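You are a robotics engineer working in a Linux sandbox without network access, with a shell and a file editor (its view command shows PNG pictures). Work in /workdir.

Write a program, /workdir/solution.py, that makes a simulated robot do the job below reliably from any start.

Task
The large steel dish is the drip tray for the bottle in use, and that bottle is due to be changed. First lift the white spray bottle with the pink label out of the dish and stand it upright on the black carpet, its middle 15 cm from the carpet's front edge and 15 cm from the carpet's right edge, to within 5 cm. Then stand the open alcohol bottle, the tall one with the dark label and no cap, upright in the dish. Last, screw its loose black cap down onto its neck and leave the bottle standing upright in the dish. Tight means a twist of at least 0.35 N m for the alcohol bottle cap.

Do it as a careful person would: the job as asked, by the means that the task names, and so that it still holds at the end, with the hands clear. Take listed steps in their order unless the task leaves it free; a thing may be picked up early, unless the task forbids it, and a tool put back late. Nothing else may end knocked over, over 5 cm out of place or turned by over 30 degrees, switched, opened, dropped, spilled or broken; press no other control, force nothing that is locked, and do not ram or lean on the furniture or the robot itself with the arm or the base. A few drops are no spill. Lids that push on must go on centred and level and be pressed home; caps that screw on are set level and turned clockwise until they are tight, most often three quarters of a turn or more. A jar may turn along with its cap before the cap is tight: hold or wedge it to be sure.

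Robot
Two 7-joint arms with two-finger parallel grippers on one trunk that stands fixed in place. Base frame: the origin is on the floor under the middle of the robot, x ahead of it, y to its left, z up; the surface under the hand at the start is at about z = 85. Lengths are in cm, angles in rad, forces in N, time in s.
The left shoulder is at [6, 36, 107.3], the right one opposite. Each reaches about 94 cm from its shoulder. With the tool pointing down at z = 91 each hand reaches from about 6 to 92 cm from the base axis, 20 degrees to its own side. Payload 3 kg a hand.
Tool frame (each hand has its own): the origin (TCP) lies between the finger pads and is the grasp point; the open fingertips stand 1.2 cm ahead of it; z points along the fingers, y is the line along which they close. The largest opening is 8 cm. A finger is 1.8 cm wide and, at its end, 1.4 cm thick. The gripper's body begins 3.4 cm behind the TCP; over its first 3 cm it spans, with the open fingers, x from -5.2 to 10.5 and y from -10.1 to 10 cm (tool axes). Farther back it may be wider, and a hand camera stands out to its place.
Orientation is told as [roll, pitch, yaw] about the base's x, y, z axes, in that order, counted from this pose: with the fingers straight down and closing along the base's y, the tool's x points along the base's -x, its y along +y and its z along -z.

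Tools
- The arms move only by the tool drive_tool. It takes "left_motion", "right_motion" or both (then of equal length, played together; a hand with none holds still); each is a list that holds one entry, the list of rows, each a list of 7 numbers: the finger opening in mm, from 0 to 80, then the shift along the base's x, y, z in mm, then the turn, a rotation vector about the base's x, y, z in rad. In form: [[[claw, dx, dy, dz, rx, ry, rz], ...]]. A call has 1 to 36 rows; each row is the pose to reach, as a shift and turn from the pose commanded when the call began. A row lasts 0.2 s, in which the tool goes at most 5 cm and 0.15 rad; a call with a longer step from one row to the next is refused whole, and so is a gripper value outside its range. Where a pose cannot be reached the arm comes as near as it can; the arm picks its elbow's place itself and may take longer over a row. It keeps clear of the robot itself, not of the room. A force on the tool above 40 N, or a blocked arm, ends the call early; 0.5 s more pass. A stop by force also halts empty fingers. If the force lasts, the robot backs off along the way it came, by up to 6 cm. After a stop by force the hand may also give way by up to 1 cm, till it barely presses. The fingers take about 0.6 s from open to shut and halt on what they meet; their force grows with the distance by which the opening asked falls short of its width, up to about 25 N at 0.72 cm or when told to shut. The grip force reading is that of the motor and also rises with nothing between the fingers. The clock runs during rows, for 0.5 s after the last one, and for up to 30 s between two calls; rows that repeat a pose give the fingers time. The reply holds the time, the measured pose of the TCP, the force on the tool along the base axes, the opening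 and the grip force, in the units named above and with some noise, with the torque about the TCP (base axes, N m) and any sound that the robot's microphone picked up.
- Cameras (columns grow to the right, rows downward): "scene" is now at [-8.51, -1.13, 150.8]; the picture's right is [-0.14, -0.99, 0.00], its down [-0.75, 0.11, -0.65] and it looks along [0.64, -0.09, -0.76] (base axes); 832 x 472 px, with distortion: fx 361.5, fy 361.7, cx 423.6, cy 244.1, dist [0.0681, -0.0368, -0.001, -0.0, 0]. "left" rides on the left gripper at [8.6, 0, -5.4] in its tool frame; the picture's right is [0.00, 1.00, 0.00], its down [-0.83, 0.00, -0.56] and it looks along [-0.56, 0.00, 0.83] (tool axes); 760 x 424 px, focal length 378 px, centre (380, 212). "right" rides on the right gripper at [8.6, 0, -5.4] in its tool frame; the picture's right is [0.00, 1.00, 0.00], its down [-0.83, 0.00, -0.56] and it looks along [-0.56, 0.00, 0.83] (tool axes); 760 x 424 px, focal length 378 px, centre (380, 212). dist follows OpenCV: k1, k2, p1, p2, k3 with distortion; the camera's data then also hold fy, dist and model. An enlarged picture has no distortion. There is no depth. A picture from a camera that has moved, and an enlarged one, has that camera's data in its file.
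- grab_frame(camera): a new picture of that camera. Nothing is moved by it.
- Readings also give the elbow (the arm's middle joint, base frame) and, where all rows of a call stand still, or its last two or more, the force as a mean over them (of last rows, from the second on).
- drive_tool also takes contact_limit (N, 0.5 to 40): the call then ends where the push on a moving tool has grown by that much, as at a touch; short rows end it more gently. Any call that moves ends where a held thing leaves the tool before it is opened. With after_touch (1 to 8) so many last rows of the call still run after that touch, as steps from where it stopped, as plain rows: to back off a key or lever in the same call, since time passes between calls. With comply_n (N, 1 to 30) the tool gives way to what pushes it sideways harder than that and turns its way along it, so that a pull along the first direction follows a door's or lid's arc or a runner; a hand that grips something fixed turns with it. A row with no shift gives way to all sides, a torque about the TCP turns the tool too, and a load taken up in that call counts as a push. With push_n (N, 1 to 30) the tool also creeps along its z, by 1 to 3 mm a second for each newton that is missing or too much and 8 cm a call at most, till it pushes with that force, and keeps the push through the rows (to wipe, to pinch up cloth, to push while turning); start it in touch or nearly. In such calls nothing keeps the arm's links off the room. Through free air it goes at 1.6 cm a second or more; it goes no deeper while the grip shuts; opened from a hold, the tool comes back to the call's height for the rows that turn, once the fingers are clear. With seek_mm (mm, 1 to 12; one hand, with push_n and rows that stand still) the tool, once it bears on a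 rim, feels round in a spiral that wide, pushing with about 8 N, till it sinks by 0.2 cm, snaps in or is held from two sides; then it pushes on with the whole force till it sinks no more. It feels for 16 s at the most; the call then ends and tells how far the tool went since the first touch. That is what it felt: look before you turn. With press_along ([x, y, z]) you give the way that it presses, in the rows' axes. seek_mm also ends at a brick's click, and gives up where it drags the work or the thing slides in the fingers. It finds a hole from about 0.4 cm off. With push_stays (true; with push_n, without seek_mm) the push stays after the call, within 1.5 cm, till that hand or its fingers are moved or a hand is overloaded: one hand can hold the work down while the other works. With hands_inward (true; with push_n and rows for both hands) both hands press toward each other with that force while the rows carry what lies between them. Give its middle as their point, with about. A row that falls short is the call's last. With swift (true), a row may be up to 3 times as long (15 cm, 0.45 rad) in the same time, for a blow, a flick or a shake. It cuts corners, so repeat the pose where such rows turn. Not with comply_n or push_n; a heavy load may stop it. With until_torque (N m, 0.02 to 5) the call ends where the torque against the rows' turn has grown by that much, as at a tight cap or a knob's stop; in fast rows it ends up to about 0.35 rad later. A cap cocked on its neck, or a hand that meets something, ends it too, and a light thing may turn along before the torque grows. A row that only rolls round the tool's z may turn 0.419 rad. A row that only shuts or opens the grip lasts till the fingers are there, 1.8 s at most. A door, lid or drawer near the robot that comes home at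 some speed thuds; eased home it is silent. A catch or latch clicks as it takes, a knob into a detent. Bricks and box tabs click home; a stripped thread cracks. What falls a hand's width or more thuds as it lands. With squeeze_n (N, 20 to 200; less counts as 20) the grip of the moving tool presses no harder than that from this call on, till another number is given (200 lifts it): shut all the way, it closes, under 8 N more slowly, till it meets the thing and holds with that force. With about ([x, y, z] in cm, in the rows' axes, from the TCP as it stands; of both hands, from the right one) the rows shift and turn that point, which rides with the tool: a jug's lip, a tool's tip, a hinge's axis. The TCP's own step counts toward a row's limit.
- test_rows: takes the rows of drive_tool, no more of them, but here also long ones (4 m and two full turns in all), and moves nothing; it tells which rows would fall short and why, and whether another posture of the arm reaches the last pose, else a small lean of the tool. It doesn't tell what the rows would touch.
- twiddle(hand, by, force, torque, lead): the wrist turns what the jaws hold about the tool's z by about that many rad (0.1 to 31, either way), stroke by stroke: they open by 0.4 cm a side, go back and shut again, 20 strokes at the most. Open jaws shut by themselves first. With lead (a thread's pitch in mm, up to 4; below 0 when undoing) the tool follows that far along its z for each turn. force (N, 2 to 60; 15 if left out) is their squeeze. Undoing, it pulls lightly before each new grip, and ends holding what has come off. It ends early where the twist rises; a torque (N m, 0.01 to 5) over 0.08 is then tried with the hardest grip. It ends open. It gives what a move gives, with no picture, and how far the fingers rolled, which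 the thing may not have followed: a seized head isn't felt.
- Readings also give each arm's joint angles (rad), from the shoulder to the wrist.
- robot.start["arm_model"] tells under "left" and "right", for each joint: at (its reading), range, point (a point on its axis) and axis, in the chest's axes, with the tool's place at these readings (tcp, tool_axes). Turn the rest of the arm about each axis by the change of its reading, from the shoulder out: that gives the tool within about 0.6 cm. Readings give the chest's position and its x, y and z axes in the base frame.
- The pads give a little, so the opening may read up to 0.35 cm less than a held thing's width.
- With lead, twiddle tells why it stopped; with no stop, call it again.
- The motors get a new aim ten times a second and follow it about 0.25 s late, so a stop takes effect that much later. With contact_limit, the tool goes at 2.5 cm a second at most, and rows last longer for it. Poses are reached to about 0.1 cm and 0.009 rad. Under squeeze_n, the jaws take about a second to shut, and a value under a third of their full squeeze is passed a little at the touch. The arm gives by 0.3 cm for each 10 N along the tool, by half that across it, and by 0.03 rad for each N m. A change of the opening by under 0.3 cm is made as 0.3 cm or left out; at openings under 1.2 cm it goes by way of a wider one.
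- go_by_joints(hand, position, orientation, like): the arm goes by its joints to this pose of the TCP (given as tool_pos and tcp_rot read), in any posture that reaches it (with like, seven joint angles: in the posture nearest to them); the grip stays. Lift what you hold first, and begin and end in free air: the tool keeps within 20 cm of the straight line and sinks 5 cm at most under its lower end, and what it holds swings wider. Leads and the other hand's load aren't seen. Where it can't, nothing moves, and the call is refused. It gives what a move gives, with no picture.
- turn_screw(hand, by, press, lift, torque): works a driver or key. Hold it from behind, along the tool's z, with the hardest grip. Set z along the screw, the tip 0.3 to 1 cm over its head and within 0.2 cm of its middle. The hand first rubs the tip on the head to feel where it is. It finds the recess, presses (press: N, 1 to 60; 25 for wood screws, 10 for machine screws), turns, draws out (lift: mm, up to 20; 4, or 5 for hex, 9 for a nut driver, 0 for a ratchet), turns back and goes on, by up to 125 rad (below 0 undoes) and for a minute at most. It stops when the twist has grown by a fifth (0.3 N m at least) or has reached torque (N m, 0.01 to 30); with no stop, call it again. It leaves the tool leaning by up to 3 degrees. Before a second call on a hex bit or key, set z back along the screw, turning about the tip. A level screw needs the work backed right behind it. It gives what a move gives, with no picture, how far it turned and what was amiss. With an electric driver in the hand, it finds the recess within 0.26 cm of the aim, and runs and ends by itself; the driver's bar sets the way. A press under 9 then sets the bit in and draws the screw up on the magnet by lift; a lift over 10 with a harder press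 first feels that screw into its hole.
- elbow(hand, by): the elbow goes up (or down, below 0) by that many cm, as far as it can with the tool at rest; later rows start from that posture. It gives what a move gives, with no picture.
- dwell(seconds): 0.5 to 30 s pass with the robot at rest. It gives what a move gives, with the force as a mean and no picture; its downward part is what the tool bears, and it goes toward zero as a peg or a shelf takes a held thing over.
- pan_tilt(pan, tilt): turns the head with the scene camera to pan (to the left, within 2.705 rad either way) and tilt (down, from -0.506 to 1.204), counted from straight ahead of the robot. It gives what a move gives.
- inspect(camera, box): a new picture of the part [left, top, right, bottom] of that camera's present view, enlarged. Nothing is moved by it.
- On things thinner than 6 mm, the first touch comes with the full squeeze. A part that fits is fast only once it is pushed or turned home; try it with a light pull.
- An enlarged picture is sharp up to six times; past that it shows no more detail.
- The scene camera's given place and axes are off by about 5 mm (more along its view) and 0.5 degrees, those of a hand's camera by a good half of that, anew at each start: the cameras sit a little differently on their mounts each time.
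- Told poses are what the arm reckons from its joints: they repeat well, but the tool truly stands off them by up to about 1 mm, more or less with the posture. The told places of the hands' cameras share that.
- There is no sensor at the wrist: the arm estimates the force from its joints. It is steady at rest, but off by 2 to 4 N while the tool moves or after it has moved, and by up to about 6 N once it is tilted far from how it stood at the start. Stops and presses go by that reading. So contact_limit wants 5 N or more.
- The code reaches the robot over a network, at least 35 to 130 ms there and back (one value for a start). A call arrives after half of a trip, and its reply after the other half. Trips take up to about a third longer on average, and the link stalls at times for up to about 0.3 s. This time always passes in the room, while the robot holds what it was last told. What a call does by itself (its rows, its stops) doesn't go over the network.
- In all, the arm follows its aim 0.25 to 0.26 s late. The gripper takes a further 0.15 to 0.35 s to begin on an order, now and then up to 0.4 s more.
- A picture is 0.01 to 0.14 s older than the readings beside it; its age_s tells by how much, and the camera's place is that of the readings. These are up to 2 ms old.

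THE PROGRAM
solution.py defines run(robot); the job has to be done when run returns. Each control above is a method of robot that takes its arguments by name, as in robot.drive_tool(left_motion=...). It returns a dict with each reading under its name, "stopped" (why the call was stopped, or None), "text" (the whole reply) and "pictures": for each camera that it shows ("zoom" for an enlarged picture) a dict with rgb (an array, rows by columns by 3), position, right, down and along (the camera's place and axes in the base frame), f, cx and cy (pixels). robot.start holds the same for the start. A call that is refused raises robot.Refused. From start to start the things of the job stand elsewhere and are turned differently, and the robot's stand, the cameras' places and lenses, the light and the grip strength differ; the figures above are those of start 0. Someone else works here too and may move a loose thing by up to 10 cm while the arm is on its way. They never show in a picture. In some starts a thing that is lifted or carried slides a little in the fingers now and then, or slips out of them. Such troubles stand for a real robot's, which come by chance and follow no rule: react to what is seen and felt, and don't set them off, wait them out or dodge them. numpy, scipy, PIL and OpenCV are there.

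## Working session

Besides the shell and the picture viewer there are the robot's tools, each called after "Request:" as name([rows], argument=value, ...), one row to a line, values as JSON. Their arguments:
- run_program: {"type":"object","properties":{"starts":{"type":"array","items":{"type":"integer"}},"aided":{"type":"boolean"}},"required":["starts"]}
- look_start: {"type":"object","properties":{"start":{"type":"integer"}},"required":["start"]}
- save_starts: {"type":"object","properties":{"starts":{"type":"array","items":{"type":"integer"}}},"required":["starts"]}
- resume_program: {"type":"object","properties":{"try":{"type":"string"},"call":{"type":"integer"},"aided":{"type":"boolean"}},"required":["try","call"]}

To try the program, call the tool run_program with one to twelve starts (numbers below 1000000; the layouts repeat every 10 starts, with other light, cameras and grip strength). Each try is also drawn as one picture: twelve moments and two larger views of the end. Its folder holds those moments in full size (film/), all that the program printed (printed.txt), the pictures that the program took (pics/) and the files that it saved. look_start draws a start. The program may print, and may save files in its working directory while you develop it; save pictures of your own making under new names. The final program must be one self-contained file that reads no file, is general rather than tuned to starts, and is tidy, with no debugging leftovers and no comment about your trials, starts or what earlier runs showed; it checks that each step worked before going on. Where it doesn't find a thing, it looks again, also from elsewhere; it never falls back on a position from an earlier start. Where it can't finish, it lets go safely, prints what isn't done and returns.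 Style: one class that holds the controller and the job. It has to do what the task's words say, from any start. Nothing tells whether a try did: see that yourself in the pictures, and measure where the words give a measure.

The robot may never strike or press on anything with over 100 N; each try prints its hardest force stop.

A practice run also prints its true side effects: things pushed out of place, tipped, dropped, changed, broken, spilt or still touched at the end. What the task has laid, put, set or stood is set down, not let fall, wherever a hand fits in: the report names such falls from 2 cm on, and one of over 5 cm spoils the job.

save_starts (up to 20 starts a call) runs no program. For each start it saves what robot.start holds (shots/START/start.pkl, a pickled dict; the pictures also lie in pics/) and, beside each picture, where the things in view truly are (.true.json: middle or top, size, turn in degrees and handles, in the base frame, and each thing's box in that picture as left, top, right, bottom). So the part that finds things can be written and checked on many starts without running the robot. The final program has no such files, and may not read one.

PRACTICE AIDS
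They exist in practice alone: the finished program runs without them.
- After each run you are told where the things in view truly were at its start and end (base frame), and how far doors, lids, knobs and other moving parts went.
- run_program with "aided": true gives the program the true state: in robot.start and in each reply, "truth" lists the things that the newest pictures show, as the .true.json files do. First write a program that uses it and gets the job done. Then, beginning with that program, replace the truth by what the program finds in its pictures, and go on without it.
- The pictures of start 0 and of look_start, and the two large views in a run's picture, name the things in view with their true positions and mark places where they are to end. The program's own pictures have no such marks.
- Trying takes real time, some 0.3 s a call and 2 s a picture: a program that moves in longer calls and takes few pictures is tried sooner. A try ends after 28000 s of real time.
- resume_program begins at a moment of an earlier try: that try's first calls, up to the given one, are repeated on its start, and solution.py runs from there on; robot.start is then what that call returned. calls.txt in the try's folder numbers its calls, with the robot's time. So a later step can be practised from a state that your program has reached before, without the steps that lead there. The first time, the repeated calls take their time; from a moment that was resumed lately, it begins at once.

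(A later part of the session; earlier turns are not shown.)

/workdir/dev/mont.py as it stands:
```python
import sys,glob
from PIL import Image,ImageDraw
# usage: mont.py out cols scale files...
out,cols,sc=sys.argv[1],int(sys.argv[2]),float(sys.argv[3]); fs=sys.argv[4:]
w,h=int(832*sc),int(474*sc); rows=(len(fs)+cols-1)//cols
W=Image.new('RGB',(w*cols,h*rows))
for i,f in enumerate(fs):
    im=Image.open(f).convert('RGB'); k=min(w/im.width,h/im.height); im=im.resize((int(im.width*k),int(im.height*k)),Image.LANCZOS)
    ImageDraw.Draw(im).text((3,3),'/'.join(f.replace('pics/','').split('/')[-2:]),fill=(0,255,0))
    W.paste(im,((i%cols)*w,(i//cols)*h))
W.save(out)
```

View /workdir/runs/009_start0/film.png

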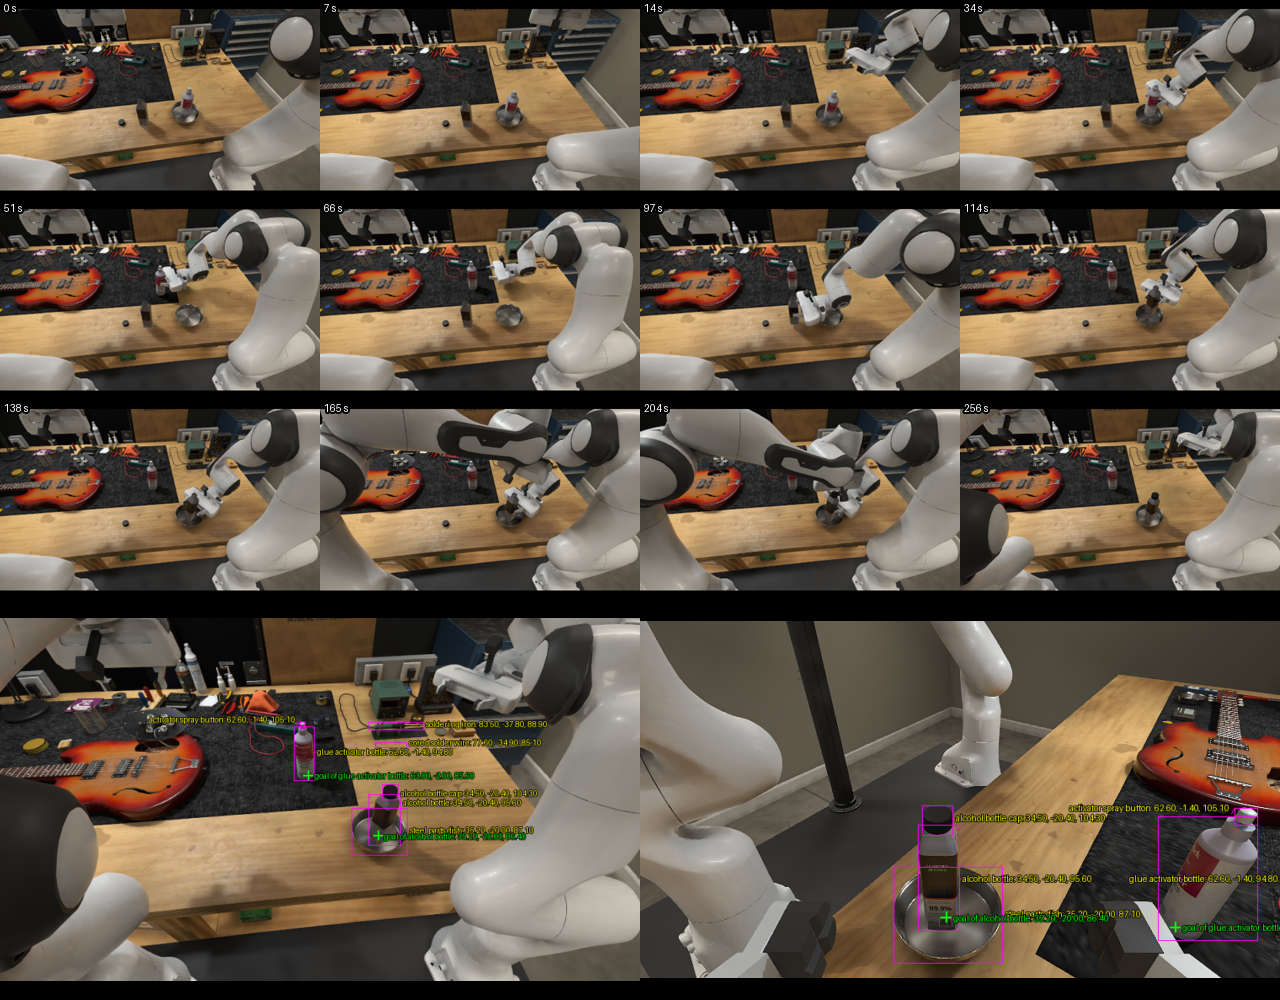

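```bash
cd /workdir/runs/009_start0; tail -32 diag.txt | cut -c1-200; grep -E "drive_tool right" diag.txt | sed -n '2p;4p;6p;16p;22p;26p;32p;36p' | cut -c1-200
```

```text
114  ] watch_cap True (array([-0.12, -0.03,  0.1 ]), np.float64(1.2470156629313702), np.float64(0.7585395878408931))
115  . drive_tool left t 190.6 [ 35.12  14.96 112.94] gap 3.24 F [-1.4, -0.2, 0.9] q [ 0.3 -0.7  0.3  2.5  0.2  1.3  0.4]
115  [ watch_cap
116   fit cap [ 35.17  14.95 111.34] yaw 0 lean 1.6 score 0.53 err [ 0.17  0.05 -0.11] cpu 0.4
116  ] watch_cap True (array([-0.02, -0.02,  0.1 ]), np.float64(1.6233468870764918), np.float64(0.5315899531340568))
117  . drive_tool left t 195.3 [ 35.07 -20.15 112.97] gap 3.24 F [-2.5, 0.4, 0.4] q [ 0.4  0.3  0.7  1.6 -0.2  1.3  1.2]
117  [ watch_cap
118   fit cap [ 35.21 -20.2  111.37] yaw -1 lean 1.9 score 0.7 err [ 0.21 -0.   -0.18] cpu 0.4
118  ] watch_cap True (array([-0.11, -0.04,  0.1 ]), np.float64(1.8645696820573014), np.float64(0.7048096522597717))
118  [ seat_cap
119   . drive_tool left t 199.1 [ 35.08 -20.14 106.78] gap 3.24 F [1.0, 0.2, 0.4] q [ 0.4  0.3  0.8  1.7 -0.2  1.2  1.3]
120   . drive_tool left t 203.8 [ 35.12 -20.15 105.17] gap 3.24 F [0.0, 1.2, 1.5] q [ 0.4  0.4  0.7  1.8 -0.3  1.1  1.3]
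120      > stopped in row 21 (left hand): the force on the tool changed by as much as was asked; the commanded pose now lies on the row's line, as far along as the tool got
120  ] seat_cap True
120  [ tighten_cap
121   . drive_tool left t 205.7 [ 35.12 -20.15 105.17] gap 4.24 F [-0.2, 1.0, 1.0] q [ 0.4  0.4  0.7  1.8 -0.3  1.1  1.3]
122   . twiddle left t 233.1 [ 34.97 -20.1  105.  ] gap 5.04 F [-0.4, 1.1, -1.1] q [ 0.2  0.5  1.1  1.8 -0.5  1.2 -1.6]
122      > fingers rolled: 4.084
122      > strokes: 4
122      > stopped: the twist at the wrist rose to the torque asked for
122  ] tighten_cap True
122  [ clear_hands
123   . drive_tool left t 234.9 [ 34.97 -20.1  105.  ] gap 5.52 F [-0.5, 1.2, -1.1] q [ 0.2  0.5  1.1  1.8 -0.5  1.2 -1.6]
124   . drive_tool left t 236.5 [ 34.96 -20.11 114.95] gap 8.0 F [0.0, 1.2, 1.1] q [ 0.2  0.4  1.1  1.6 -0.4  1.4 -1.6]
125   . drive_tool left t 244.4 [ 48.02  29.99 125.05] gap 8.0 F [-0.2, 1.3, 0.6] q [-0.8 -0.6  0.7  2.   0.3  1.6 -0.2]
126   . drive_tool right t 246.2 [ 35.11 -20.2   95.38] gap 8.0 F [0.4, -1.2, 1.1] q [-0.   0.2 -0.1  2.5  1.   1.8  0.3]
126   !! CHANGE alcohol bottle right [ 0.  -0.6  0. ] tilt 0 z 86.4
126   !! CHANGE cap None [-0.5 -0.3  0. ] tilt 0 z 103.4
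127   . drive_tool right t 251.2 [ 40.6  -29.71  96.42] gap 8.0 F [-0.6, -0.3, -0.9] q [-0.1  0.4 -0.2  2.3  0.8  2.   0.3]
128   . drive_tool right t 253.9 [ 40.6  -29.7  115.02] gap 8.0 F [1.4, -1.4, -1.2] q [-0.1 -0.  -0.2  2.3  0.9  2.2  0.7]
129   . drive_tool right t 255.9 [ 49.99 -38.02 118.  ] gap 8.0 F [-0.4, 2.2, -0.1] q [-0.2  0.3 -0.2  1.7  0.9  2.5  0.7]
129  ] clear_hands None
15    . drive_tool right t 14.3 [ 41.37 -29.39 114.97] gap 8.0 F [2.0, 0.7, 1.5] q [-0.1 -0.  -0.2  2.2  0.9  2.2  0.7]
20    . drive_tool right t 25.4 [ 38.22 -25.25  96.77] gap 8.0 F [2.0, -1.0, 0.0] q [-0.   0.3 -0.2  2.4  0.9  1.9  0.3]
23    . drive_tool right t 30.4 [ 35.42 -20.18  96.9 ] gap 5.52 F [2.3, -1.3, 1.0] q [ 0.   0.2 -0.1  2.5  1.   1.8  0.3]
45     . drive_tool right t 59.2 [62.49 -1.65 96.12] gap 5.52 F [1.3, -0.9, 3.1] q [0.2 0.6 0.1 1.9 1.7 1.4 0.6]
59    . drive_tool right t 85.8 [33.88 -3.05 95.34] gap 8.0 F [1.0, -0.9, 2.6] q [0.3 0.1 0.1 2.8 1.9 1.4 0.3]
67    . drive_tool right t 96.7 [33.88 -0.85 97.52] gap 4.96 F [-0.2, 1.2, 2.1] q [0.3 0.  0.2 2.7 1.9 1.4 0.4]
79    . drive_tool right t 114.4 [ 35.13 -20.07 101.33] gap 4.96 F [0.2, 1.4, -1.5] q [ 0.   0.2 -0.1  2.4  0.8  2.   0.4]
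88   . drive_tool right t 131.5 [ 40.51 -29.51  96.42] gap 8.0 F [3.3, -0.9, 0.9] q [-0.1  0.3 -0.2  2.3  0.8  2.   0.3]
```

Request:
run_program(starts=[1,8,9,10,12,13,14,15,16,17], aided=true)

```text
start 1: the program ran to its end; ended at 273 s after 148 calls; force stops 0; side effects: none; picture: runs/010_start1/film.png
truly, at the start (base frame, cm): glue activator bottle middle [35.2, -25.0, 95.6], turned -90.0 degrees; black bench carpet top [64.0, 0.0, 85.6], turned -90.0 degrees; alcohol bottle middle [35.1, -12.8, 94.2], turned 58.0 degrees; parts dish top [35.2, -25.0, 86.4], turned -90.0 degrees; activator spray button middle [35.2, -25.0, 105.9], slid to -0.0 (shut 0.0, open 0.4); steel parts dish middle [35.2, -25.0, 87.1], turned -90.0 degrees; alcohol bottle cap middle [35.0, 10.0, 85.8], turned -90.0 degrees
truly, at the end (base frame, cm): glue activator bottle middle [62.7, -6.3, 94.8], turned -118.0 degrees; black bench carpet top [64.0, 0.0, 85.6], turned -90.0 degrees; alcohol bottle middle [35.1, -24.9, 95.6], turned 29.0 degrees; parts dish top [35.2, -25.0, 86.4], turned -90.0 degrees; alcohol bottle cap middle [35.1, -24.9, 104.3], turned 4.0 degrees; activator spray button middle [62.7, -6.3, 105.1], slid to -0.0 (shut 0.0, open 0.4); steel parts dish middle [35.2, -25.0, 87.1], turned -90.0 degrees; cored solder wire middle [77.7, -39.9, 85.1], turned -87.0 degrees; soldering iron middle [83.5, -42.8, 88.9], turned -90.0 degrees
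truly, parts that move: activator spray button slides from 0 (shut) to 4 (open) mm: -0 at the start, -0 to -0 on the way, -0 at the end; multimeter dial turns from 0 (shut) to 180 (open) degrees: 0 at the start, 0 to 0 on the way, 0 at the end
Done.

start 8: the program ran to its end; ended at 240 s after 133 calls; force stops 0; side effects: none; picture: runs/010_start8/film.png
truly, at the start (base frame, cm): glue activator bottle middle [45.2, -20.0, 95.6], turned -90.0 degrees; black bench carpet top [74.0, 5.0, 85.6], turned -90.0 degrees; alcohol bottle middle [46.3, -1.9, 94.2], turned 148.0 degrees; parts dish top [45.2, -20.0, 86.4], turned -90.0 degrees; activator spray button middle [45.2, -20.0, 105.9], slid to -0.0 (shut 0.0, open 0.4); alcohol bottle cap middle [45.0, 15.0, 85.8], turned -90.0 degrees; steel parts dish middle [45.2, -20.0, 87.1], turned -90.0 degrees
truly, at the end (base frame, cm): glue activator bottle middle [72.6, -1.4, 94.8], turned -115.0 degrees; black bench carpet top [74.0, 5.0, 85.6], turned -90.0 degrees; alcohol bottle middle [45.3, -19.9, 95.6], turned 117.0 degrees; parts dish top [45.2, -20.0, 86.4], turned -90.0 degrees; alcohol bottle cap middle [45.3, -19.9, 104.3], turned 13.0 degrees; activator spray button middle [72.6, -1.4, 105.1], slid to -0.0 (shut 0.0, open 0.4); steel parts dish middle [45.2, -20.0, 87.1], turned -90.0 degrees
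truly, parts that move: activator spray button slides from 0 (shut) to 4 (open) mm: -0 at the start, -0 to -0 on the way, -0 at the end; multimeter dial turns from 0 (shut) to 180 (open) degrees: 0 at the start, 0 to 0 on the way, 0 at the end
Done.

start 9: the program ran to its end; ended at 254 s after 135 calls; force stops 0; side effects: none; picture: runs/010_start9/film.png
truly, at the start (base frame, cm): glue activator bottle middle [45.2, -20.0, 95.6], turned -90.0 degrees; black bench carpet top [74.0, 5.0, 85.6], turned -90.0 degrees; alcohol bottle middle [43.8, -0.4, 94.2], turned 69.0 degrees; parts dish top [45.2, -20.0, 86.4], turned -90.0 degrees; activator spray button middle [45.2, -20.0, 105.9], slid to -0.0 (shut 0.0, open 0.4); steel parts dish middle [45.2, -20.0, 87.1], turned -90.0 degrees; alcohol bottle cap middle [45.0, 15.0, 85.8], turned -90.0 degrees
truly, at the end (base frame, cm): glue activator bottle middle [72.6, -1.4, 94.8], turned -118.0 degrees; black bench carpet top [74.0, 5.0, 85.6], turned -90.0 degrees; alcohol bottle middle [45.1, -20.3, 95.6], turned 28.0 degrees; parts dish top [45.2, -20.0, 86.4], turned -90.0 degrees; alcohol bottle cap middle [45.1, -20.3, 104.3], turned 9.0 degrees; activator spray button middle [72.6, -1.4, 105.1], slid to -0.0 (shut 0.0, open 0.4); steel parts dish middle [45.2, -20.0, 87.1], turned -90.0 degrees
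truly, parts that move: activator spray button slides from 0 (shut) to 4 (open) mm: -0 at the start, -0 to -0 on the way, -0 at the end; multimeter dial turns from 0 (shut) to 180 (open) degrees: 0 at the start, 0 to 0 on the way, 0 at the end
Done.

start 10: the program ran to its end; ended at 130 s after 101 calls; force stops 0; side effects: none; picture: runs/010_start10/film.png
truly, at the start (base frame, cm): glue activator bottle middle [35.2, -20.0, 95.6], turned -90.0 degrees; black bench carpet top [64.0, 5.0, 85.6], turned -90.0 degrees; alcohol bottle middle [33.6, 2.9, 94.2], turned 76.0 degrees; parts dish top [35.2, -20.0, 86.4], turned -90.0 degrees; activator spray button middle [35.2, -20.0, 105.9], slid to -0.0 (shut 0.0, open 0.4); cored solder wire middle [77.7, -34.9, 85.1], turned -87.0 degrees; steel parts dish middle [35.2, -20.0, 87.1], turned -90.0 degrees; soldering iron middle [83.5, -37.8, 88.9], turned -90.0 degrees; grey jack lead middle [78.5, 45.5, 89.4]; thin ground lead middle [77.0, 50.2, 88.4]; test lead middle [85.5, 14.9, 86.3]; soldering iron cradle middle [83.5, -39.7, 87.3], turned -90.0 degrees; wired control plate middle [84.6, 50.3, 94.1], turned -84.0 degrees; braided pickup lead middle [77.3, 53.0, 88.9]; test lead plug middle [91.7, 15.8, 88.8], turned -110.0 degrees; test lead plug middle [92.2, 17.1, 88.8], turned -110.0 degrees
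truly, at the end (base frame, cm): glue activator bottle middle [62.9, -1.8, 94.8], turned -118.0 degrees; black bench carpet top [64.0, 5.0, 85.6], turned -90.0 degrees; alcohol bottle middle [33.4, 2.8, 94.2], turned 81.0 degrees; parts dish top [35.2, -20.0, 86.4], turned -90.0 degrees; steel parts dish middle [35.2, -20.0, 87.1], turned -90.0 degrees; activator spray button middle [62.9, -1.8, 105.1], slid to -0.0 (shut 0.0, open 0.4); alcohol bottle cap middle [35.0, 15.0, 85.8], turned -90.0 degrees; soldering iron middle [83.5, -37.8, 88.9], turned -90.0 degrees
truly, parts that move: activator spray button slides from 0 (shut) to 4 (open) mm: -0 at the start, -0 to -0 on the way, -0 at the end; multimeter dial turns from 0 (shut) to 180 (open) degrees: 0 at the start, 0 to 0 on the way, 0 at the end
Stopped: the dish is not to be seen standing on the bench.
Not done: standing the alcohol bottle in the dish; screwing its cap tight.

start 12: the program ran to its end; ended at 121 s after 97 calls; force stops 0; side effects: none; picture: runs/010_start12/film.png
truly, at the start (base frame, cm): glue activator bottle middle [40.2, -20.0, 95.6], turned -90.0 degrees; black bench carpet top [69.0, 5.0, 85.6], turned -90.0 degrees; alcohol bottle middle [41.8, -1.4, 94.2], turned -106.0 degrees; parts dish top [40.2, -20.0, 86.4], turned -90.0 degrees; activator spray button middle [40.2, -20.0, 105.9], slid to -0.0 (shut 0.0, open 0.4); steel parts dish middle [40.2, -20.0, 87.1], turned -90.0 degrees; alcohol bottle cap middle [40.0, 15.0, 85.8], turned -90.0 degrees
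truly, at the end (base frame, cm): glue activator bottle middle [67.0, -1.4, 94.8], turned -118.0 degrees; black bench carpet top [69.0, 5.0, 85.6], turned -90.0 degrees; alcohol bottle middle [41.8, -1.5, 94.2], turned -100.0 degrees; parts dish top [40.2, -20.0, 86.4], turned -90.0 degrees; steel parts dish middle [40.2, -20.0, 87.1], turned -90.0 degrees; activator spray button middle [67.0, -1.4, 105.1], slid to -0.0 (shut 0.0, open 0.4); alcohol bottle cap middle [40.0, 15.0, 85.8], turned -90.0 degrees
truly, parts that move: activator spray button slides from 0 (shut) to 4 (open) mm: -0 at the start, -0 to -0 on the way, -0 at the end; multimeter dial turns from 0 (shut) to 180 (open) degrees: 0 at the start, 0 to 0 on the way, 0 at the end
Stopped: the dish is not to be seen standing on the bench.
Not done: standing the alcohol bottle in the dish; screwing its cap tight.

start 13: the program ran to its end; ended at 247 s after 131 calls; force stops 0; side effects: none; picture: runs/010_start13/film.png
truly, at the start (base frame, cm): glue activator bottle middle [35.2, -20.0, 95.6], turned -90.0 degrees; black bench carpet top [64.0, 5.0, 85.6], turned -90.0 degrees; alcohol bottle middle [34.2, 1.3, 94.2], turned -150.0 degrees; parts dish top [35.2, -20.0, 86.4], turned -90.0 degrees; activator spray button middle [35.2, -20.0, 105.9], slid to -0.0 (shut 0.0, open 0.4); steel parts dish middle [35.2, -20.0, 87.1], turned -90.0 degrees
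truly, at the end (base frame, cm): glue activator bottle middle [62.7, -1.4, 94.8], turned -118.0 degrees; black bench carpet top [64.0, 5.0, 85.6], turned -90.0 degrees; alcohol bottle middle [35.1, -19.7, 95.6], turned -148.0 degrees; parts dish top [35.2, -20.0, 86.4], turned -90.0 degrees; alcohol bottle cap middle [35.1, -19.7, 104.3], turned 1.0 degrees; activator spray button middle [62.7, -1.4, 105.1], slid to -0.0 (shut 0.0, open 0.4); steel parts dish middle [35.2, -20.0, 87.1], turned -90.0 degrees; cored solder wire middle [77.7, -34.9, 85.1], turned -87.0 degrees; soldering iron middle [83.5, -37.8, 88.9], turned -90.0 degrees
truly, parts that move: activator spray button slides from 0 (shut) to 4 (open) mm: -0 at the start, -0 to -0 on the way, -0 at the end; multimeter dial turns from 0 (shut) to 180 (open) degrees: 0 at the start, 0 to 0 on the way, 0 at the end
Done.

start 14: the program ran to its end; ended at 252 s after 135 calls; force stops 0; side effects: none; picture: runs/010_start14/film.png
truly, at the start (base frame, cm): glue activator bottle middle [40.2, -20.0, 95.6], turned -90.0 degrees; black bench carpet top [69.0, 5.0, 85.6], turned -90.0 degrees; alcohol bottle middle [42.3, 9.0, 94.2], turned 73.0 degrees; parts dish top [40.2, -20.0, 86.4], turned -90.0 degrees; activator spray button middle [40.2, -20.0, 105.9], slid to -0.0 (shut 0.0, open 0.4); cored solder wire middle [82.6, -34.9, 85.1], turned -87.0 degrees; steel parts dish middle [40.2, -20.0, 87.1], turned -90.0 degrees; soldering iron middle [88.5, -37.8, 88.9], turned -90.0 degrees; soldering iron cradle middle [88.5, -39.8, 87.3], turned -90.0 degrees; single coil pickup middle [86.5, -9.6, 86.3], turned -82.0 degrees
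truly, at the end (base frame, cm): glue activator bottle middle [67.6, -1.2, 94.8], turned -116.0 degrees; black bench carpet top [69.0, 5.0, 85.6], turned -90.0 degrees; alcohol bottle middle [40.0, -20.0, 95.6], turned 122.0 degrees; parts dish top [40.2, -20.0, 86.4], turned -90.0 degrees; alcohol bottle cap middle [40.0, -20.0, 104.3], turned -13.0 degrees; activator spray button middle [67.6, -1.2, 105.1], slid to -0.0 (shut 0.0, open 0.4); steel parts dish middle [40.2, -20.0, 87.1], turned -90.0 degrees
truly, parts that move: activator spray button slides from 0 (shut) to 4 (open) mm: -0 at the start, -0 to -0 on the way, -0 at the end; multimeter dial turns from 0 (shut) to 180 (open) degrees: 0 at the start, 0 to 0 on the way, 0 at the end
Done.

start 15: the program ran to its end; ended at 287 s after 162 calls; force stops 0; side effects: none; picture: runs/010_start15/film.png
truly, at the start (base frame, cm): glue activator bottle middle [45.2, -20.0, 95.6], turned -90.0 degrees; black bench carpet top [74.0, 5.0, 85.6], turned -90.0 degrees; alcohol bottle middle [45.8, -7.5, 94.2], turned 170.0 degrees; parts dish top [45.2, -20.0, 86.4], turned -90.0 degrees; activator spray button middle [45.2, -20.0, 105.9], slid to -0.0 (shut 0.0, open 0.4); alcohol bottle cap middle [45.0, 15.0, 85.8], turned -90.0 degrees; steel parts dish middle [45.2, -20.0, 87.1], turned -90.0 degrees
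truly, at the end (base frame, cm): glue activator bottle middle [72.6, -1.9, 94.8], turned -119.0 degrees; black bench carpet top [74.0, 5.0, 85.6], turned -90.0 degrees; alcohol bottle middle [44.7, -21.2, 95.6], turned -150.0 degrees; parts dish top [45.1, -21.2, 86.4], turned -92.0 degrees; alcohol bottle cap middle [44.7, -21.2, 104.3], turned 4.0 degrees; steel parts dish middle [45.1, -21.2, 87.1], turned -92.0 degrees; activator spray button middle [72.6, -1.9, 105.1], slid to -0.0 (shut 0.0, open 0.4)
truly, parts that move: activator spray button slides from 0 (shut) to 4 (open) mm: -0 at the start, -0 to -0 on the way, -0 at the end; multimeter dial turns from 0 (shut) to 180 (open) degrees: 0 at the start, 0 to 0 on the way, 0 at the end
Done.

start 16: the program ran to its end; ended at 242 s after 136 calls; force stops 0; side effects: none; picture: runs/010_start16/film.png
truly, at the start (base frame, cm): glue activator bottle middle [40.2, -25.0, 95.6], turned -90.0 degrees; black bench carpet top [69.0, 0.0, 85.6], turned -90.0 degrees; alcohol bottle middle [39.6, -4.7, 94.2], turned 60.0 degrees; parts dish top [40.2, -25.0, 86.4], turned -90.0 degrees; activator spray button middle [40.2, -25.0, 105.9], slid to -0.0 (shut 0.0, open 0.4); alcohol bottle cap middle [40.0, 10.0, 85.8], turned -90.0 degrees; steel parts dish middle [40.2, -25.0, 87.1], turned -90.0 degrees; cored solder wire middle [82.7, -39.9, 85.1], turned -87.0 degrees
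truly, at the end (base frame, cm): glue activator bottle middle [67.8, -6.6, 94.8], turned -118.0 degrees; black bench carpet top [69.0, 0.0, 85.6], turned -90.0 degrees; alcohol bottle middle [40.1, -24.9, 95.6], turned 31.0 degrees; parts dish top [40.2, -25.0, 86.4], turned -90.0 degrees; alcohol bottle cap middle [40.1, -24.9, 104.3], turned -15.0 degrees; activator spray button middle [67.8, -6.6, 105.1], slid to -0.0 (shut 0.0, open 0.4); steel parts dish middle [40.2, -25.0, 87.1], turned -90.0 degrees
truly, parts that move: activator spray button slides from 0 (shut) to 4 (open) mm: -0 at the start, -0 to -0 on the way, -0 at the end; multimeter dial turns from 0 (shut) to 180 (open) degrees: 0 at the start, 0 to 0 on the way, 0 at the end
Done.

start 17: the program ran to its end; ended at 256 s after 143 calls; force stops 0; side effects: none; picture: runs/010_start17/film.png
truly, at the start (base frame, cm): glue activator bottle middle [40.2, -20.0, 95.6], turned -90.0 degrees; black bench carpet top [69.0, 5.0, 85.6], turned -90.0 degrees; alcohol bottle middle [40.1, 8.9, 94.2], turned -16.0 degrees; parts dish top [40.2, -20.0, 86.4], turned -90.0 degrees; activator spray button middle [40.2, -20.0, 105.9], slid to -0.0 (shut 0.0, open 0.4); alcohol bottle cap middle [40.0, 15.0, 85.8], turned -90.0 degrees; steel parts dish middle [40.2, -20.0, 87.1], turned -90.0 degrees
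truly, at the end (base frame, cm): glue activator bottle middle [67.9, -1.3, 94.8], turned -118.0 degrees; black bench carpet top [69.0, 5.0, 85.6], turned -90.0 degrees; alcohol bottle middle [39.1, -20.9, 95.6], turned 49.0 degrees; parts dish top [40.2, -20.0, 86.4], turned -90.0 degrees; alcohol bottle cap middle [39.1, -20.9, 104.3], turned 5.0 degrees; activator spray button middle [67.9, -1.3, 105.1], slid to -0.0 (shut 0.0, open 0.4); steel parts dish middle [40.2, -20.0, 87.1], turned -90.0 degrees
truly, parts that move: activator spray button slides from 0 (shut) to 4 (open) mm: -0 at the start, -0 to -0 on the way, -0 at the end; multimeter dial turns from 0 (shut) to 180 (open) degrees: 0 at the start, 0 to 0 on the way, 0 at the end
Done.
```

```bash
cd /workdir/runs; for d in 010_*; do echo "== $d"; grep -v -E "grasp|take_cap" $d/events.txt | cut -c1-150; echo "grasps $(grep -c grasp $d/events.txt) caps $(grep -c take_cap $d/events.txt) rolled $(grep rolled $d/diag.txt | awk '{print $NF}') pecks $(sed -n '/\[ seat_cap/,/\] seat_cap/p' $d/diag.txt | grep -c 'stopped in')"; done
```

```text
== 010_start1
78 CHANGE alcohol bottle right [-0.   1.5 -0.8] tilt 0 z 86.4
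143 left hand out of reach, approached as far as the arm can: row 15 (row 15: joint 2, 7 at its end (1 is at the s
144 left hand out of reach, approached as far as the arm can: row 2 (row 2: joint 2, 7 at its end (1 is at the sho
148 calls t=272.5
grasps 4 caps 1 rolled 4.189 pecks 1
== 010_start10
101 calls t=129.7
grasps 2 caps 0 rolled  pecks 0
== 010_start12
97 calls t=120.9
grasps 2 caps 0 rolled  pecks 0
== 010_start13
126 left hand out of reach, approached as far as the arm can: row 17 (row 17: joint 2, 7 at its end (1 is at the s
127 left hand out of reach, approached as far as the arm can: row 1 (row 1: joint 2, 7 at its end (1 is at the sho
128 CHANGE cap None [-0.2  0.3  0. ] tilt 0 z 103.4
131 calls t=247.3
grasps 3 caps 1 rolled 4.328 pecks 1
== 010_start14
43 CHANGE spray bottle right [-0.7  0.  -0. ] tilt 1 z 86.6
130 left hand out of reach, approached as far as the arm can: row 17 (row 17: joint 2, 7 at its end (1 is at the s
131 left hand out of reach, approached as far as the arm can: row 2 (row 2: joint 2, 7 at its end (1 is at the sho
135 calls t=252.4
grasps 3 caps 1 rolled 4.206 pecks 1
== 010_start15
84 CHANGE alcohol bottle right [ 0.  -0.   0.4] tilt 18 z 86.9
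84 CHANGE dish None [-0.1 -1.2  0. ] tilt 0 z 85.0
86 CHANGE alcohol bottle right [0.2 0.1 1.9] tilt 6 z 87.4
89 CHANGE alcohol bottle right [ 0. -0.  1.] tilt 0 z 85.0
162 calls t=286.6
grasps 4 caps 1 rolled 4.852 pecks 1
== 010_start16
131 left hand out of reach, approached as far as the arm can: row 17 (row 17: joint 2, 7 at its end (1 is at the s
132 left hand out of reach, approached as far as the arm can: row 2 (row 2: joint 2, 7 at its end (1 is at the sho
136 calls t=242.1
grasps 3 caps 1 rolled 4.084 pecks 1
== 010_start17
69 CHANGE alcohol bottle right [-1.1 -0.  -0.1] tilt 0 z 85.7
83 CHANGE alcohol bottle right [-0.2 -0.1  0.6] tilt 3 z 90.6
94 CHANGE alcohol bottle right [-0.1  0.  -0.5] tilt 0 z 86.4
104 left hand out of reach, approached as far as the arm can: row 26 (row 26: the arm would meet the other arm; sh
105 left hand out of reach, approached as far as the arm can: row 2 (row 2: the arm would meet the other arm; shor
106 left hand out of reach, approached as far as the arm can: row 1 (row 1: the arm would meet the other arm; shor
110 left hand out of reach, approached as far as the arm can: row 12 (row 12: the arm would meet the other arm; sh
128 left hand out of reach, approached as far as the arm can: row 17 (row 17: the arm would meet the other arm; sh
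136 left hand out of reach, approached as far as the arm can: row 4 (row 4: the arm would meet the other arm; shor
137 left hand out of reach, approached as far as the arm can: row 1 (row 1: the arm would meet the other arm; shor
138 left hand out of reach, approached as far as the arm can: row 14 (row 14: joint 2, 7 at its end (1 is at the s
139 left hand out of reach, approached as far as the arm can: row 2 (row 2: joint 2, 7 at its end (1 is at the sho
140 CHANGE alcohol bottle right [-0.  -1.2 -0. ] tilt 0 z 86.4
140 CHANGE cap None [-0.8 -0.9  0. ] tilt 0 z 103.4
143 calls t=256.2
grasps 3 caps 1 rolled 4.189 pecks 1
== 010_start8
39 CHANGE spray bottle right [-0.5  0.  -0.1] tilt 0 z 86.6
128 left hand out of reach, approached as far as the arm can: row 19 (row 19: joint 2, 7 at its end (1 is at the s
129 left hand out of reach, approached as far as the arm can: row 2 (row 2: joint 2, 7 at its end (1 is at the sho
133 calls t=239.9
grasps 3 caps 1 rolled 3.944 pecks 1
== 010_start9
130 left hand out of reach, approached as far as the arm can: row 18 (row 18: joint 2, 7 at its end (1 is at the s
131 left hand out of reach, approached as far as the arm can: row 2 (row 2: joint 2, 7 at its end (1 is at the sho
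135 calls t=253.9
grasps 3 caps 1 rolled 4.049 pecks 1
```

```bash
cd /workdir/runs; sed -n '/^7[2-9] /p;/^8[0-4] /p' 010_start1/diag.txt | cut -c1-210; echo; sed -n '/^8[0-9] /p;/^9[0-3] /p' 010_start15/diag.txt | cut -c1-210; echo; sed -n '/^9[0-9] /p;/^10[0-6] /p;/^13[0-9] /p' 010_start17/diag.txt | cut -c1-230 | grep -v -E "find|\[ |\] "
```

```text
72    fit alcohol bottle [ 35.26 -21.87  90.72] yaw 36 lean 0.2 score 0.65 err [ 0.16 -0.17  0.02] cpu 0.5
72    fit alcohol bottle [ 35.26 -21.87  90.72] yaw 36 lean 0.2 score 0.6 err [ 0.16 -0.17  0.02] cpu 0.2
73    . drive_tool right t 109.7 [ 35.19 -25.08 100.91] gap 4.8 F [1.3, -0.1, -4.4] q [-0.2  0.  -0.1  2.6  1.   1.9  0.4]
74    fit alcohol bottle [ 35.21 -25.1   90.71] yaw 30 lean 0.1 score 0.69 err [ 0.11 -0.1   0.11] cpu 0.5
74    fit alcohol bottle [ 35.2  -25.09  90.73] yaw 30 lean 0.1 score 0.59 err [ 0.1  -0.09  0.13] cpu 0.1
74    [ find dish
75     fit dish [ 35.25 -25.09  85.  ] yaw 0 lean 0.0 score 0.52 err [ 0.05 -0.09  0.  ] cpu 0.2
75    ] find None
75    [ set_down alcohol bottle
76     . drive_tool right t 115.9 [ 35.2  -25.02  96.73] gap 4.8 F [0.8, -2.1, -1.3] q [-0.2  0.2 -0.1  2.6  1.   1.8  0.3]
76        > stopped in row 23 (right hand): the force on the tool changed by as much as was asked; the commanded pose now lies on the row's line, as far along as the tool got
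77     fit alcohol bottle [ 35.19 -25.    86.56] yaw 30 lean 0.1 score 0.63 err [ 0.09 -0.1   0.16] cpu 0.5
77     fit alcohol bottle [ 35.19 -25.    86.55] yaw 30 lean 0.1 score 0.51 err [ 0.09 -0.1   0.15] cpu 0.1
77    ] set_down None
77   ] carry None
78   . drive_tool right t 118.5 [ 35.19 -25.02  96.72] gap 7.96 F [0.8, -2.0, -1.6] q [-0.2  0.2 -0.1  2.6  1.   1.8  0.3]
78   !! CHANGE alcohol bottle right [-0.   1.5 -0.8] tilt 0 z 86.4
79   . drive_tool right t 123.5 [ 39.17 -35.24  97.71] gap 8.0 F [0.8, -2.4, -1.1] q [-0.3  0.3 -0.2  2.3  0.8  2.   0.3]
80   fit alcohol bottle [ 37.75 -26.47  86.4 ] yaw 35 lean 0.0 score 0.41 err [-0.05  0.83  0.  ] cpu 0.4
80   [ find alcohol bottle
81    fit alcohol bottle [ 37.82 -27.45  86.4 ] yaw 21 lean 0.0 score 0.72 err [ 0.02 -0.15  0.  ] cpu 0.5
83    fit alcohol bottle [ 37.85 -27.46  86.4 ] yaw 22 lean 0.0 score 0.72 err [ 0.05 -0.16  0.  ] cpu 0.6
83   ] find None
83   [ find dish
84    fit dish [ 35.26 -25.13  85.  ] yaw 0 lean 0.0 score 0.59 err [ 0.06 -0.13  0.  ] cpu 0.2
84   ] find None
84   [ grasp alcohol bottle 10.4

80    . drive_tool right t 106.9 [45.82 -7.66 97.53] gap 4.85 F [-2.3, 0.5, -5.6] q [0.1 0.2 0.1 2.5 1.7 1.5 0.4]
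81    fit alcohol bottle [45.81 -7.46 87.2 ] yaw 79 lean 0.4 score 0.65 err [0.01 0.04 0.1 ] cpu 0.5
81    fit alcohol bottle [45.81 -7.45 87.19] yaw 79 lean 0.4 score 0.58 err [0.01 0.05 0.09] cpu 0.1
82    . drive_tool right t 109.5 [ 47.02 -10.74  97.39] gap 4.85 F [-2.9, 3.6, -3.7] q [0.  0.2 0.1 2.4 1.5 1.6 0.5]
83    fit alcohol bottle [ 46.97 -10.38  87.1 ] yaw 86 lean 1.1 score 0.59 err [-0.03  0.12  0.1 ] cpu 0.4
83    fit alcohol bottle [ 46.97 -10.38  87.13] yaw 88 lean 1.1 score 0.49 err [-0.03  0.12  0.13] cpu 0.1
84    . drive_tool right t 112.6 [ 48.27 -13.93  97.3 ] gap 4.56 F [-2.6, 1.8, -2.5] q [-0.   0.3  0.   2.3  1.3  1.7  0.5]
84    !! CHANGE alcohol bottle right [ 0.  -0.   0.4] tilt 18 z 86.9
84    !! CHANGE dish None [-0.1 -1.2  0. ] tilt 0 z 85.0
85    fit alcohol bottle [ 47.35 -10.57  87.62] yaw 95 lean 18.8 score 0.53 err [-0.75  2.83  0.72] cpu 0.5
85    fit alcohol bottle [ 47.36 -10.6   87.57] yaw 106 lean 18.8 score 0.56 err [-0.74  2.8   0.67] cpu 0.1
85    [ set_down alcohol bottle
86     . drive_tool right t 114.7 [ 47.73 -11.94  97.85] gap 4.56 F [-2.0, 0.3, -5.4] q [0.  0.2 0.1 2.4 1.3 1.5 0.6]
86     !! CHANGE alcohol bottle right [0.2 0.1 1.9] tilt 6 z 87.4
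87     . drive_tool right t 117.9 [ 47.71 -11.92  95.62] gap 4.56 F [-3.6, 0.7, -1.5] q [0.  0.2 0.1 2.4 1.3 1.5 0.5]
87        > stopped in row 13 (right hand): the force on the tool changed by as much as was asked; the commanded pose now lies on the row's line, as far along as the tool got
88     fit alcohol bottle [ 47.36 -10.68  85.39] yaw 106 lean 6.5 score 0.61 err [-0.34  1.02  0.19] cpu 0.4
88     fit alcohol bottle [ 47.36 -10.69  85.33] yaw 107 lean 6.5 score 0.54 err [-0.34  1.01  0.13] cpu 0.1
88    ] set_down None
88   ] carry None
89   . drive_tool right t 120.3 [ 47.71 -11.93  95.62] gap 8.0 F [-3.3, 0.6, -1.6] q [0.  0.2 0.1 2.4 1.3 1.5 0.5]
89   !! CHANGE alcohol bottle right [ 0. -0.  1.] tilt 0 z 85.0
90   . drive_tool right t 125.3 [ 50.55 -22.56  96.64] gap 8.0 F [-3.3, 0.9, -2.2] q [-0.1  0.4 -0.   2.2  1.2  1.8  0.5]
91   fit alcohol bottle [ 47.39 -10.7   85.  ] yaw 15 lean 0.0 score 0.73 err [-0.01 -0.    0.  ] cpu 0.4
91   [ find dish
92    fit dish [ 54.88 -25.22  85.  ] yaw 0 lean 0.0 score 0.13 err [ 9.78 -4.02  0.  ] cpu 0.1

92        > stopped in row 23 (right hand): the force on the tool changed by as much as was asked; the commanded pose now lies on the row's line, as far along as the tool got
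104      > left hand out of reach, approached as far as the arm can: row 26 (row 26: the arm would meet the other arm; short by 0.4 cm and 0.0 rad)
105      > left hand out of reach, approached as far as the arm can: row 2 (row 2: the arm would meet the other arm; short by 0.5 cm and 0.0 rad)
106      > left hand out of reach, approached as far as the arm can: row 1 (row 1: the arm would meet the other arm; short by 0.3 cm and 0.0 rad)
132      > stopped in row 21 (left hand): the force on the tool changed by as much as was asked; the commanded pose now lies on the row's line, as far along as the tool got
134      > fingers rolled: 4.189
134      > strokes: 3
134      > stopped: the twist at the wrist rose to the torque asked for
136      > left hand out of reach, approached as far as the arm can: row 4 (row 4: the arm would meet the other arm; short by 1.2 cm and 0.0 rad)
137      > left hand out of reach, approached as far as the arm can: row 1 (row 1: the arm would meet the other arm; short by 1.8 cm and 0.0 rad)
138      > left hand out of reach, approached as far as the arm can: row 14 (row 14: joint 2, 7 at its end (1 is at the shoulder); short by 2.5 cm and 0.105 rad)
139      > left hand out of reach, approached as far as the arm can: row 2 (row 2: joint 2, 7 at its end (1 is at the shoulder); short by 1.2 cm and 0.052 rad)
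```

```bash
cd /workdir/runs; grep -E "^(9[3-9]|10[0-9]|11[0-2]|12[6-9]|13[0-9]|14[0-3]) " 010_start17/diag.txt | grep -E "drive_tool|twiddle|fit" | cut -c1-170; for d in 010_*; do echo $d $(grep twiddle $d/diag.txt | sed 's/.* q //') $(grep -B3 "\[ seat_cap" $d/diag.txt | grep drive | sed 's/.* q //') $(grep "drive_tool left" $d/diag.txt | head -1 | sed 's/.* q //'); done; ls 010_start1/pics | grep png | sed -n '38,50p' | tr '\n' ' '
```

```text
93     fit alcohol bottle [ 40.04 -20.07  86.63] yaw 138 lean 4.1 score 0.66 err [ 0.54 -0.57  0.13] cpu 0.6
93     fit alcohol bottle [ 40.04 -20.07  86.63] yaw 137 lean 4.1 score 0.51 err [ 0.54 -0.57  0.13] cpu 0.1
94   . drive_tool right t 139.1 [ 40.06 -20.02  98.16] gap 7.97 F [-0.6, 1.3, 3.5] q [ 0.   0.4 -0.1  2.2  0.9  2.   0.4]
95   . drive_tool right t 144.3 [ 47.79 -27.78  99.13] gap 7.97 F [-1.4, 1.7, 0.4] q [-0.1  0.5 -0.1  1.9  0.8  2.2  0.4]
96   fit alcohol bottle [ 39.85 -19.98  86.4 ] yaw 48 lean 0.0 score 0.71 err [-0.05  0.02  0.  ] cpu 0.4
97    fit dish [ 40.28 -20.12  85.  ] yaw 0 lean 0.0 score 0.58 err [ 0.08 -0.12  0.  ] cpu 0.1
98   . drive_tool right t 146.9 [ 48.05 -27.35  96.43] gap 7.97 F [-2.0, 1.4, 3.1] q [-0.1  0.6 -0.1  1.8  0.7  2.2  0.4]
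99   fit alcohol bottle [ 39.88 -19.98  86.4 ] yaw 46 lean 0.0 score 0.71 err [-0.02  0.02  0.  ] cpu 0.4
100   . drive_tool right t 150.0 [ 44.34 -23.98  95.36] gap 7.97 F [-0.4, 0.4, 0.2] q [-0.   0.5 -0.1  2.   0.8  2.1  0.4]
101   fit alcohol bottle [ 39.84 -19.98  86.4 ] yaw 49 lean 0.0 score 0.65 err [-0.06  0.02  0.  ] cpu 0.5
102   . drive_tool right t 153.5 [ 39.88 -20.01  95.4 ] gap 7.97 F [0.5, -1.4, 0.1] q [ 0.   0.4 -0.   2.2  0.8  2.   0.4]
103   . drive_tool right t 155.5 [ 39.9  -20.02  95.4 ] gap 4.53 F [0.5, -1.4, 0.1] q [ 0.   0.4 -0.   2.2  0.8  2.   0.4]
104   . drive_tool left t 161.3 [ 39.9  -19.4  113.08] gap 8.0 F [0.2, 0.3, -0.6] q [ 0.5  0.3  0.6  1.5 -0.2  1.3  1.1]
105   . drive_tool left t 162.3 [ 39.91 -19.38 113.09] gap 8.0 F [0.3, 0.2, -0.5] q [ 0.5  0.3  0.6  1.5 -0.2  1.3  1.1]
106   . drive_tool left t 163.1 [ 39.91 -19.38 113.09] gap 8.0 F [0.4, 0.2, -0.5] q [ 0.5  0.3  0.6  1.5 -0.2  1.3  1.1]
107   fit neck [ 39.79 -20.   104.8 ] yaw 48 lean 0.0 score 0.59 err [-0.11 -0.   -0.  ] cpu 0.1
108   . drive_tool left t 168.0 [ 39.92 -20.   113.05] gap 8.0 F [0.4, 1.3, 0.3] q [ 0.4  0.4  0.8  1.5 -0.3  1.4 -0.4]
109   fit neck [ 39.85 -20.   104.8 ] yaw 49 lean 0.0 score 0.73 err [-0.05  0.   -0.  ] cpu 0.2
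110   . drive_tool left t 171.3 [ 39.84 -19.98 113.  ] gap 8.0 F [0.7, 1.4, -1.1] q [ 0.3  0.4  0.9  1.5 -0.4  1.4 -1.3]
111   fit neck [ 39.86 -20.02 104.8 ] yaw 49 lean 0.0 score 0.78 err [-0.04 -0.02 -0.  ] cpu 0.1
112   . drive_tool left t 172.6 [ 39.89 -19.98 113.  ] gap 8.0 F [1.6, -0.1, -1.0] q [ 0.3  0.4  0.9  1.5 -0.3  1.4 -1.1]
126  . drive_tool left t 202.6 [ 40.    15.03 112.96] gap 3.22 F [1.7, 0.4, -1.1] q [ 0.1 -0.5  0.4  2.4  0.2  1.2  0.4]
127   fit cap [ 40.1   14.98 111.44] yaw 1 lean 0.0 score 0.59 err [ 0.1  -0.02 -0.11] cpu 0.4
128  . drive_tool left t 207.3 [ 39.87 -19.4  112.98] gap 3.22 F [2.0, 0.9, -1.1] q [ 0.4  0.4  0.7  1.5 -0.2  1.3  1.2]
129   fit cap [ 40.07 -19.4  111.4 ] yaw 0 lean 2.4 score 0.58 err [ 0.27 -0.   -0.15] cpu 0.5
130   . drive_tool left t 211.0 [ 39.76 -20.09 106.75] gap 3.22 F [0.5, 0.3, 0.1] q [ 0.4  0.4  0.7  1.6 -0.3  1.2  1.2]
131   . drive_tool left t 212.0 [ 39.87 -19.98 106.74] gap 3.22 F [0.3, 0.5, -0.3] q [ 0.4  0.4  0.7  1.6 -0.3  1.2  1.2]
132   . drive_tool left t 216.9 [ 39.86 -19.99 105.12] gap 3.22 F [1.2, 0.5, 1.1] q [ 0.4  0.4  0.7  1.7 -0.3  1.2  1.2]
133   . drive_tool left t 218.7 [ 39.85 -19.99 105.13] gap 4.21 F [1.5, -0.3, 0.2] q [ 0.4  0.4  0.7  1.7 -0.3  1.2  1.2]
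134   . twiddle left t 236.5 [ 39.9  -20.03 104.88] gap 4.98 F [1.6, 0.3, 0.0] q [ 0.1  0.8  1.3  1.6 -0.8  1.3 -3. ]
135   . drive_tool left t 238.3 [ 39.9  -20.03 104.88] gap 5.47 F [1.6, 0.3, 0.1] q [ 0.1  0.8  1.3  1.6 -0.8  1.3 -3. ]
136   . drive_tool left t 239.7 [ 39.9  -19.99 111.16] gap 7.98 F [1.5, -0.2, 0.2] q [ 0.1  0.7  1.3  1.5 -0.7  1.5 -3. ]
137   . drive_tool left t 240.5 [ 39.89 -20.   111.27] gap 7.98 F [1.6, -0.6, -0.3] q [ 0.1  0.7  1.3  1.5 -0.7  1.5 -3. ]
138   . drive_tool left t 244.0 [ 43.62   4.03 117.9 ] gap 7.98 F [0.0, 1.3, 0.1] q [-0.2  1.7  2.4  1.9 -1.4  2.4 -3.6]
139   . drive_tool left t 245.0 [ 43.47   4.37 118.  ] gap 7.98 F [0.2, 0.8, -0.1] q [-0.2  1.7  2.4  1.9 -1.4  2.4 -3.6]
140   . drive_tool right t 246.8 [ 39.89 -20.03  95.41] gap 8.0 F [-1.7, 1.4, 1.2] q [ 0.   0.4 -0.   2.2  0.8  2.   0.4]
141   . drive_tool right t 251.8 [ 48.08 -27.42  96.36] gap 8.0 F [0.0, 1.9, 0.5] q [-0.1  0.6 -0.1  1.8  0.7  2.2  0.4]
142   . drive_tool right t 254.4 [ 48.08 -27.39 115.05] gap 8.0 F [-1.9, 2.5, -1.0] q [-0.1  0.3 -0.1  1.8  0.9  2.4  0.7]
143   . drive_tool right t 256.2 [ 50.01 -38.   118.02] gap 8.0 F [-1.7, 3.6, 0.8] q [-0.2  0.3 -0.2  1.7  0.9  2.5  0.7]
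010_start1 [ 0.3 0.8 1.2 1.5 -0.7 1.3 -2.9] [ 0.3 -0.4 -0.1 2. -0.1 1.5 0.2]
010_start10 [ 0.1 -0.4 0. 2. 0. 1.5 0.1]
010_start12 [ 0.2 -0.4 -0. 2. -0. 1.5 0.2]
010_start13 [ 0. 0.7 1.3 1.7 -0.7 1.3 -2.5] [ 0.1 -0.4 0. 2. 0. 1.5 0.1]
010_start14 [ 0.1 0.7 1.2 1.6 -0.7 1.3 -2.5] [ 0.1 -0.4 0. 2. 0. 1.5 0.1]
010_start15 [ 0.5 0.5 0.6 1.5 -0.3 1.2 -0.6] [ 0.3 -0.4 -0.1 2. -0.1 1.5 0.2]
010_start16 [ 0.3 0.8 1.1 1.4 -0.7 1.4 -2.5] [ 0.2 -0.4 -0. 2. -0. 1.5 0.2]
010_start17 [ 0.1 0.8 1.3 1.6 -0.8 1.3 -3. ] [ 0.1 -0.4 0. 2. 0. 1.5 0.1]
010_start8 [ 0.2 0.7 1. 1.5 -0.6 1.3 -2.4] [ 0.2 -0.4 -0. 2. -0. 1.5 0.2]
010_start9 [ 0.2 0.7 1.1 1.5 -0.6 1.3 -2.4] [ 0.1 -0.4 -0. 2. 0. 1.5 0.1]
071_right.png 073_right.png 077_zoom.png 078_zoom.png 081_zoom.png 083_zoom.png 085_zoom.png 088_zoom.png 090_zoom.png 091_zoom.png 094_zoom.png 098_right.png 099_zoom.png 
```

```bash
cd /workdir/runs/010_start1/pics; python ../../../dev/mont.py /tmp/m.png 2 0.9 090_zoom.png 094_zoom.png 098_right.png 099_zoom.png
```

```text
(no output)
```

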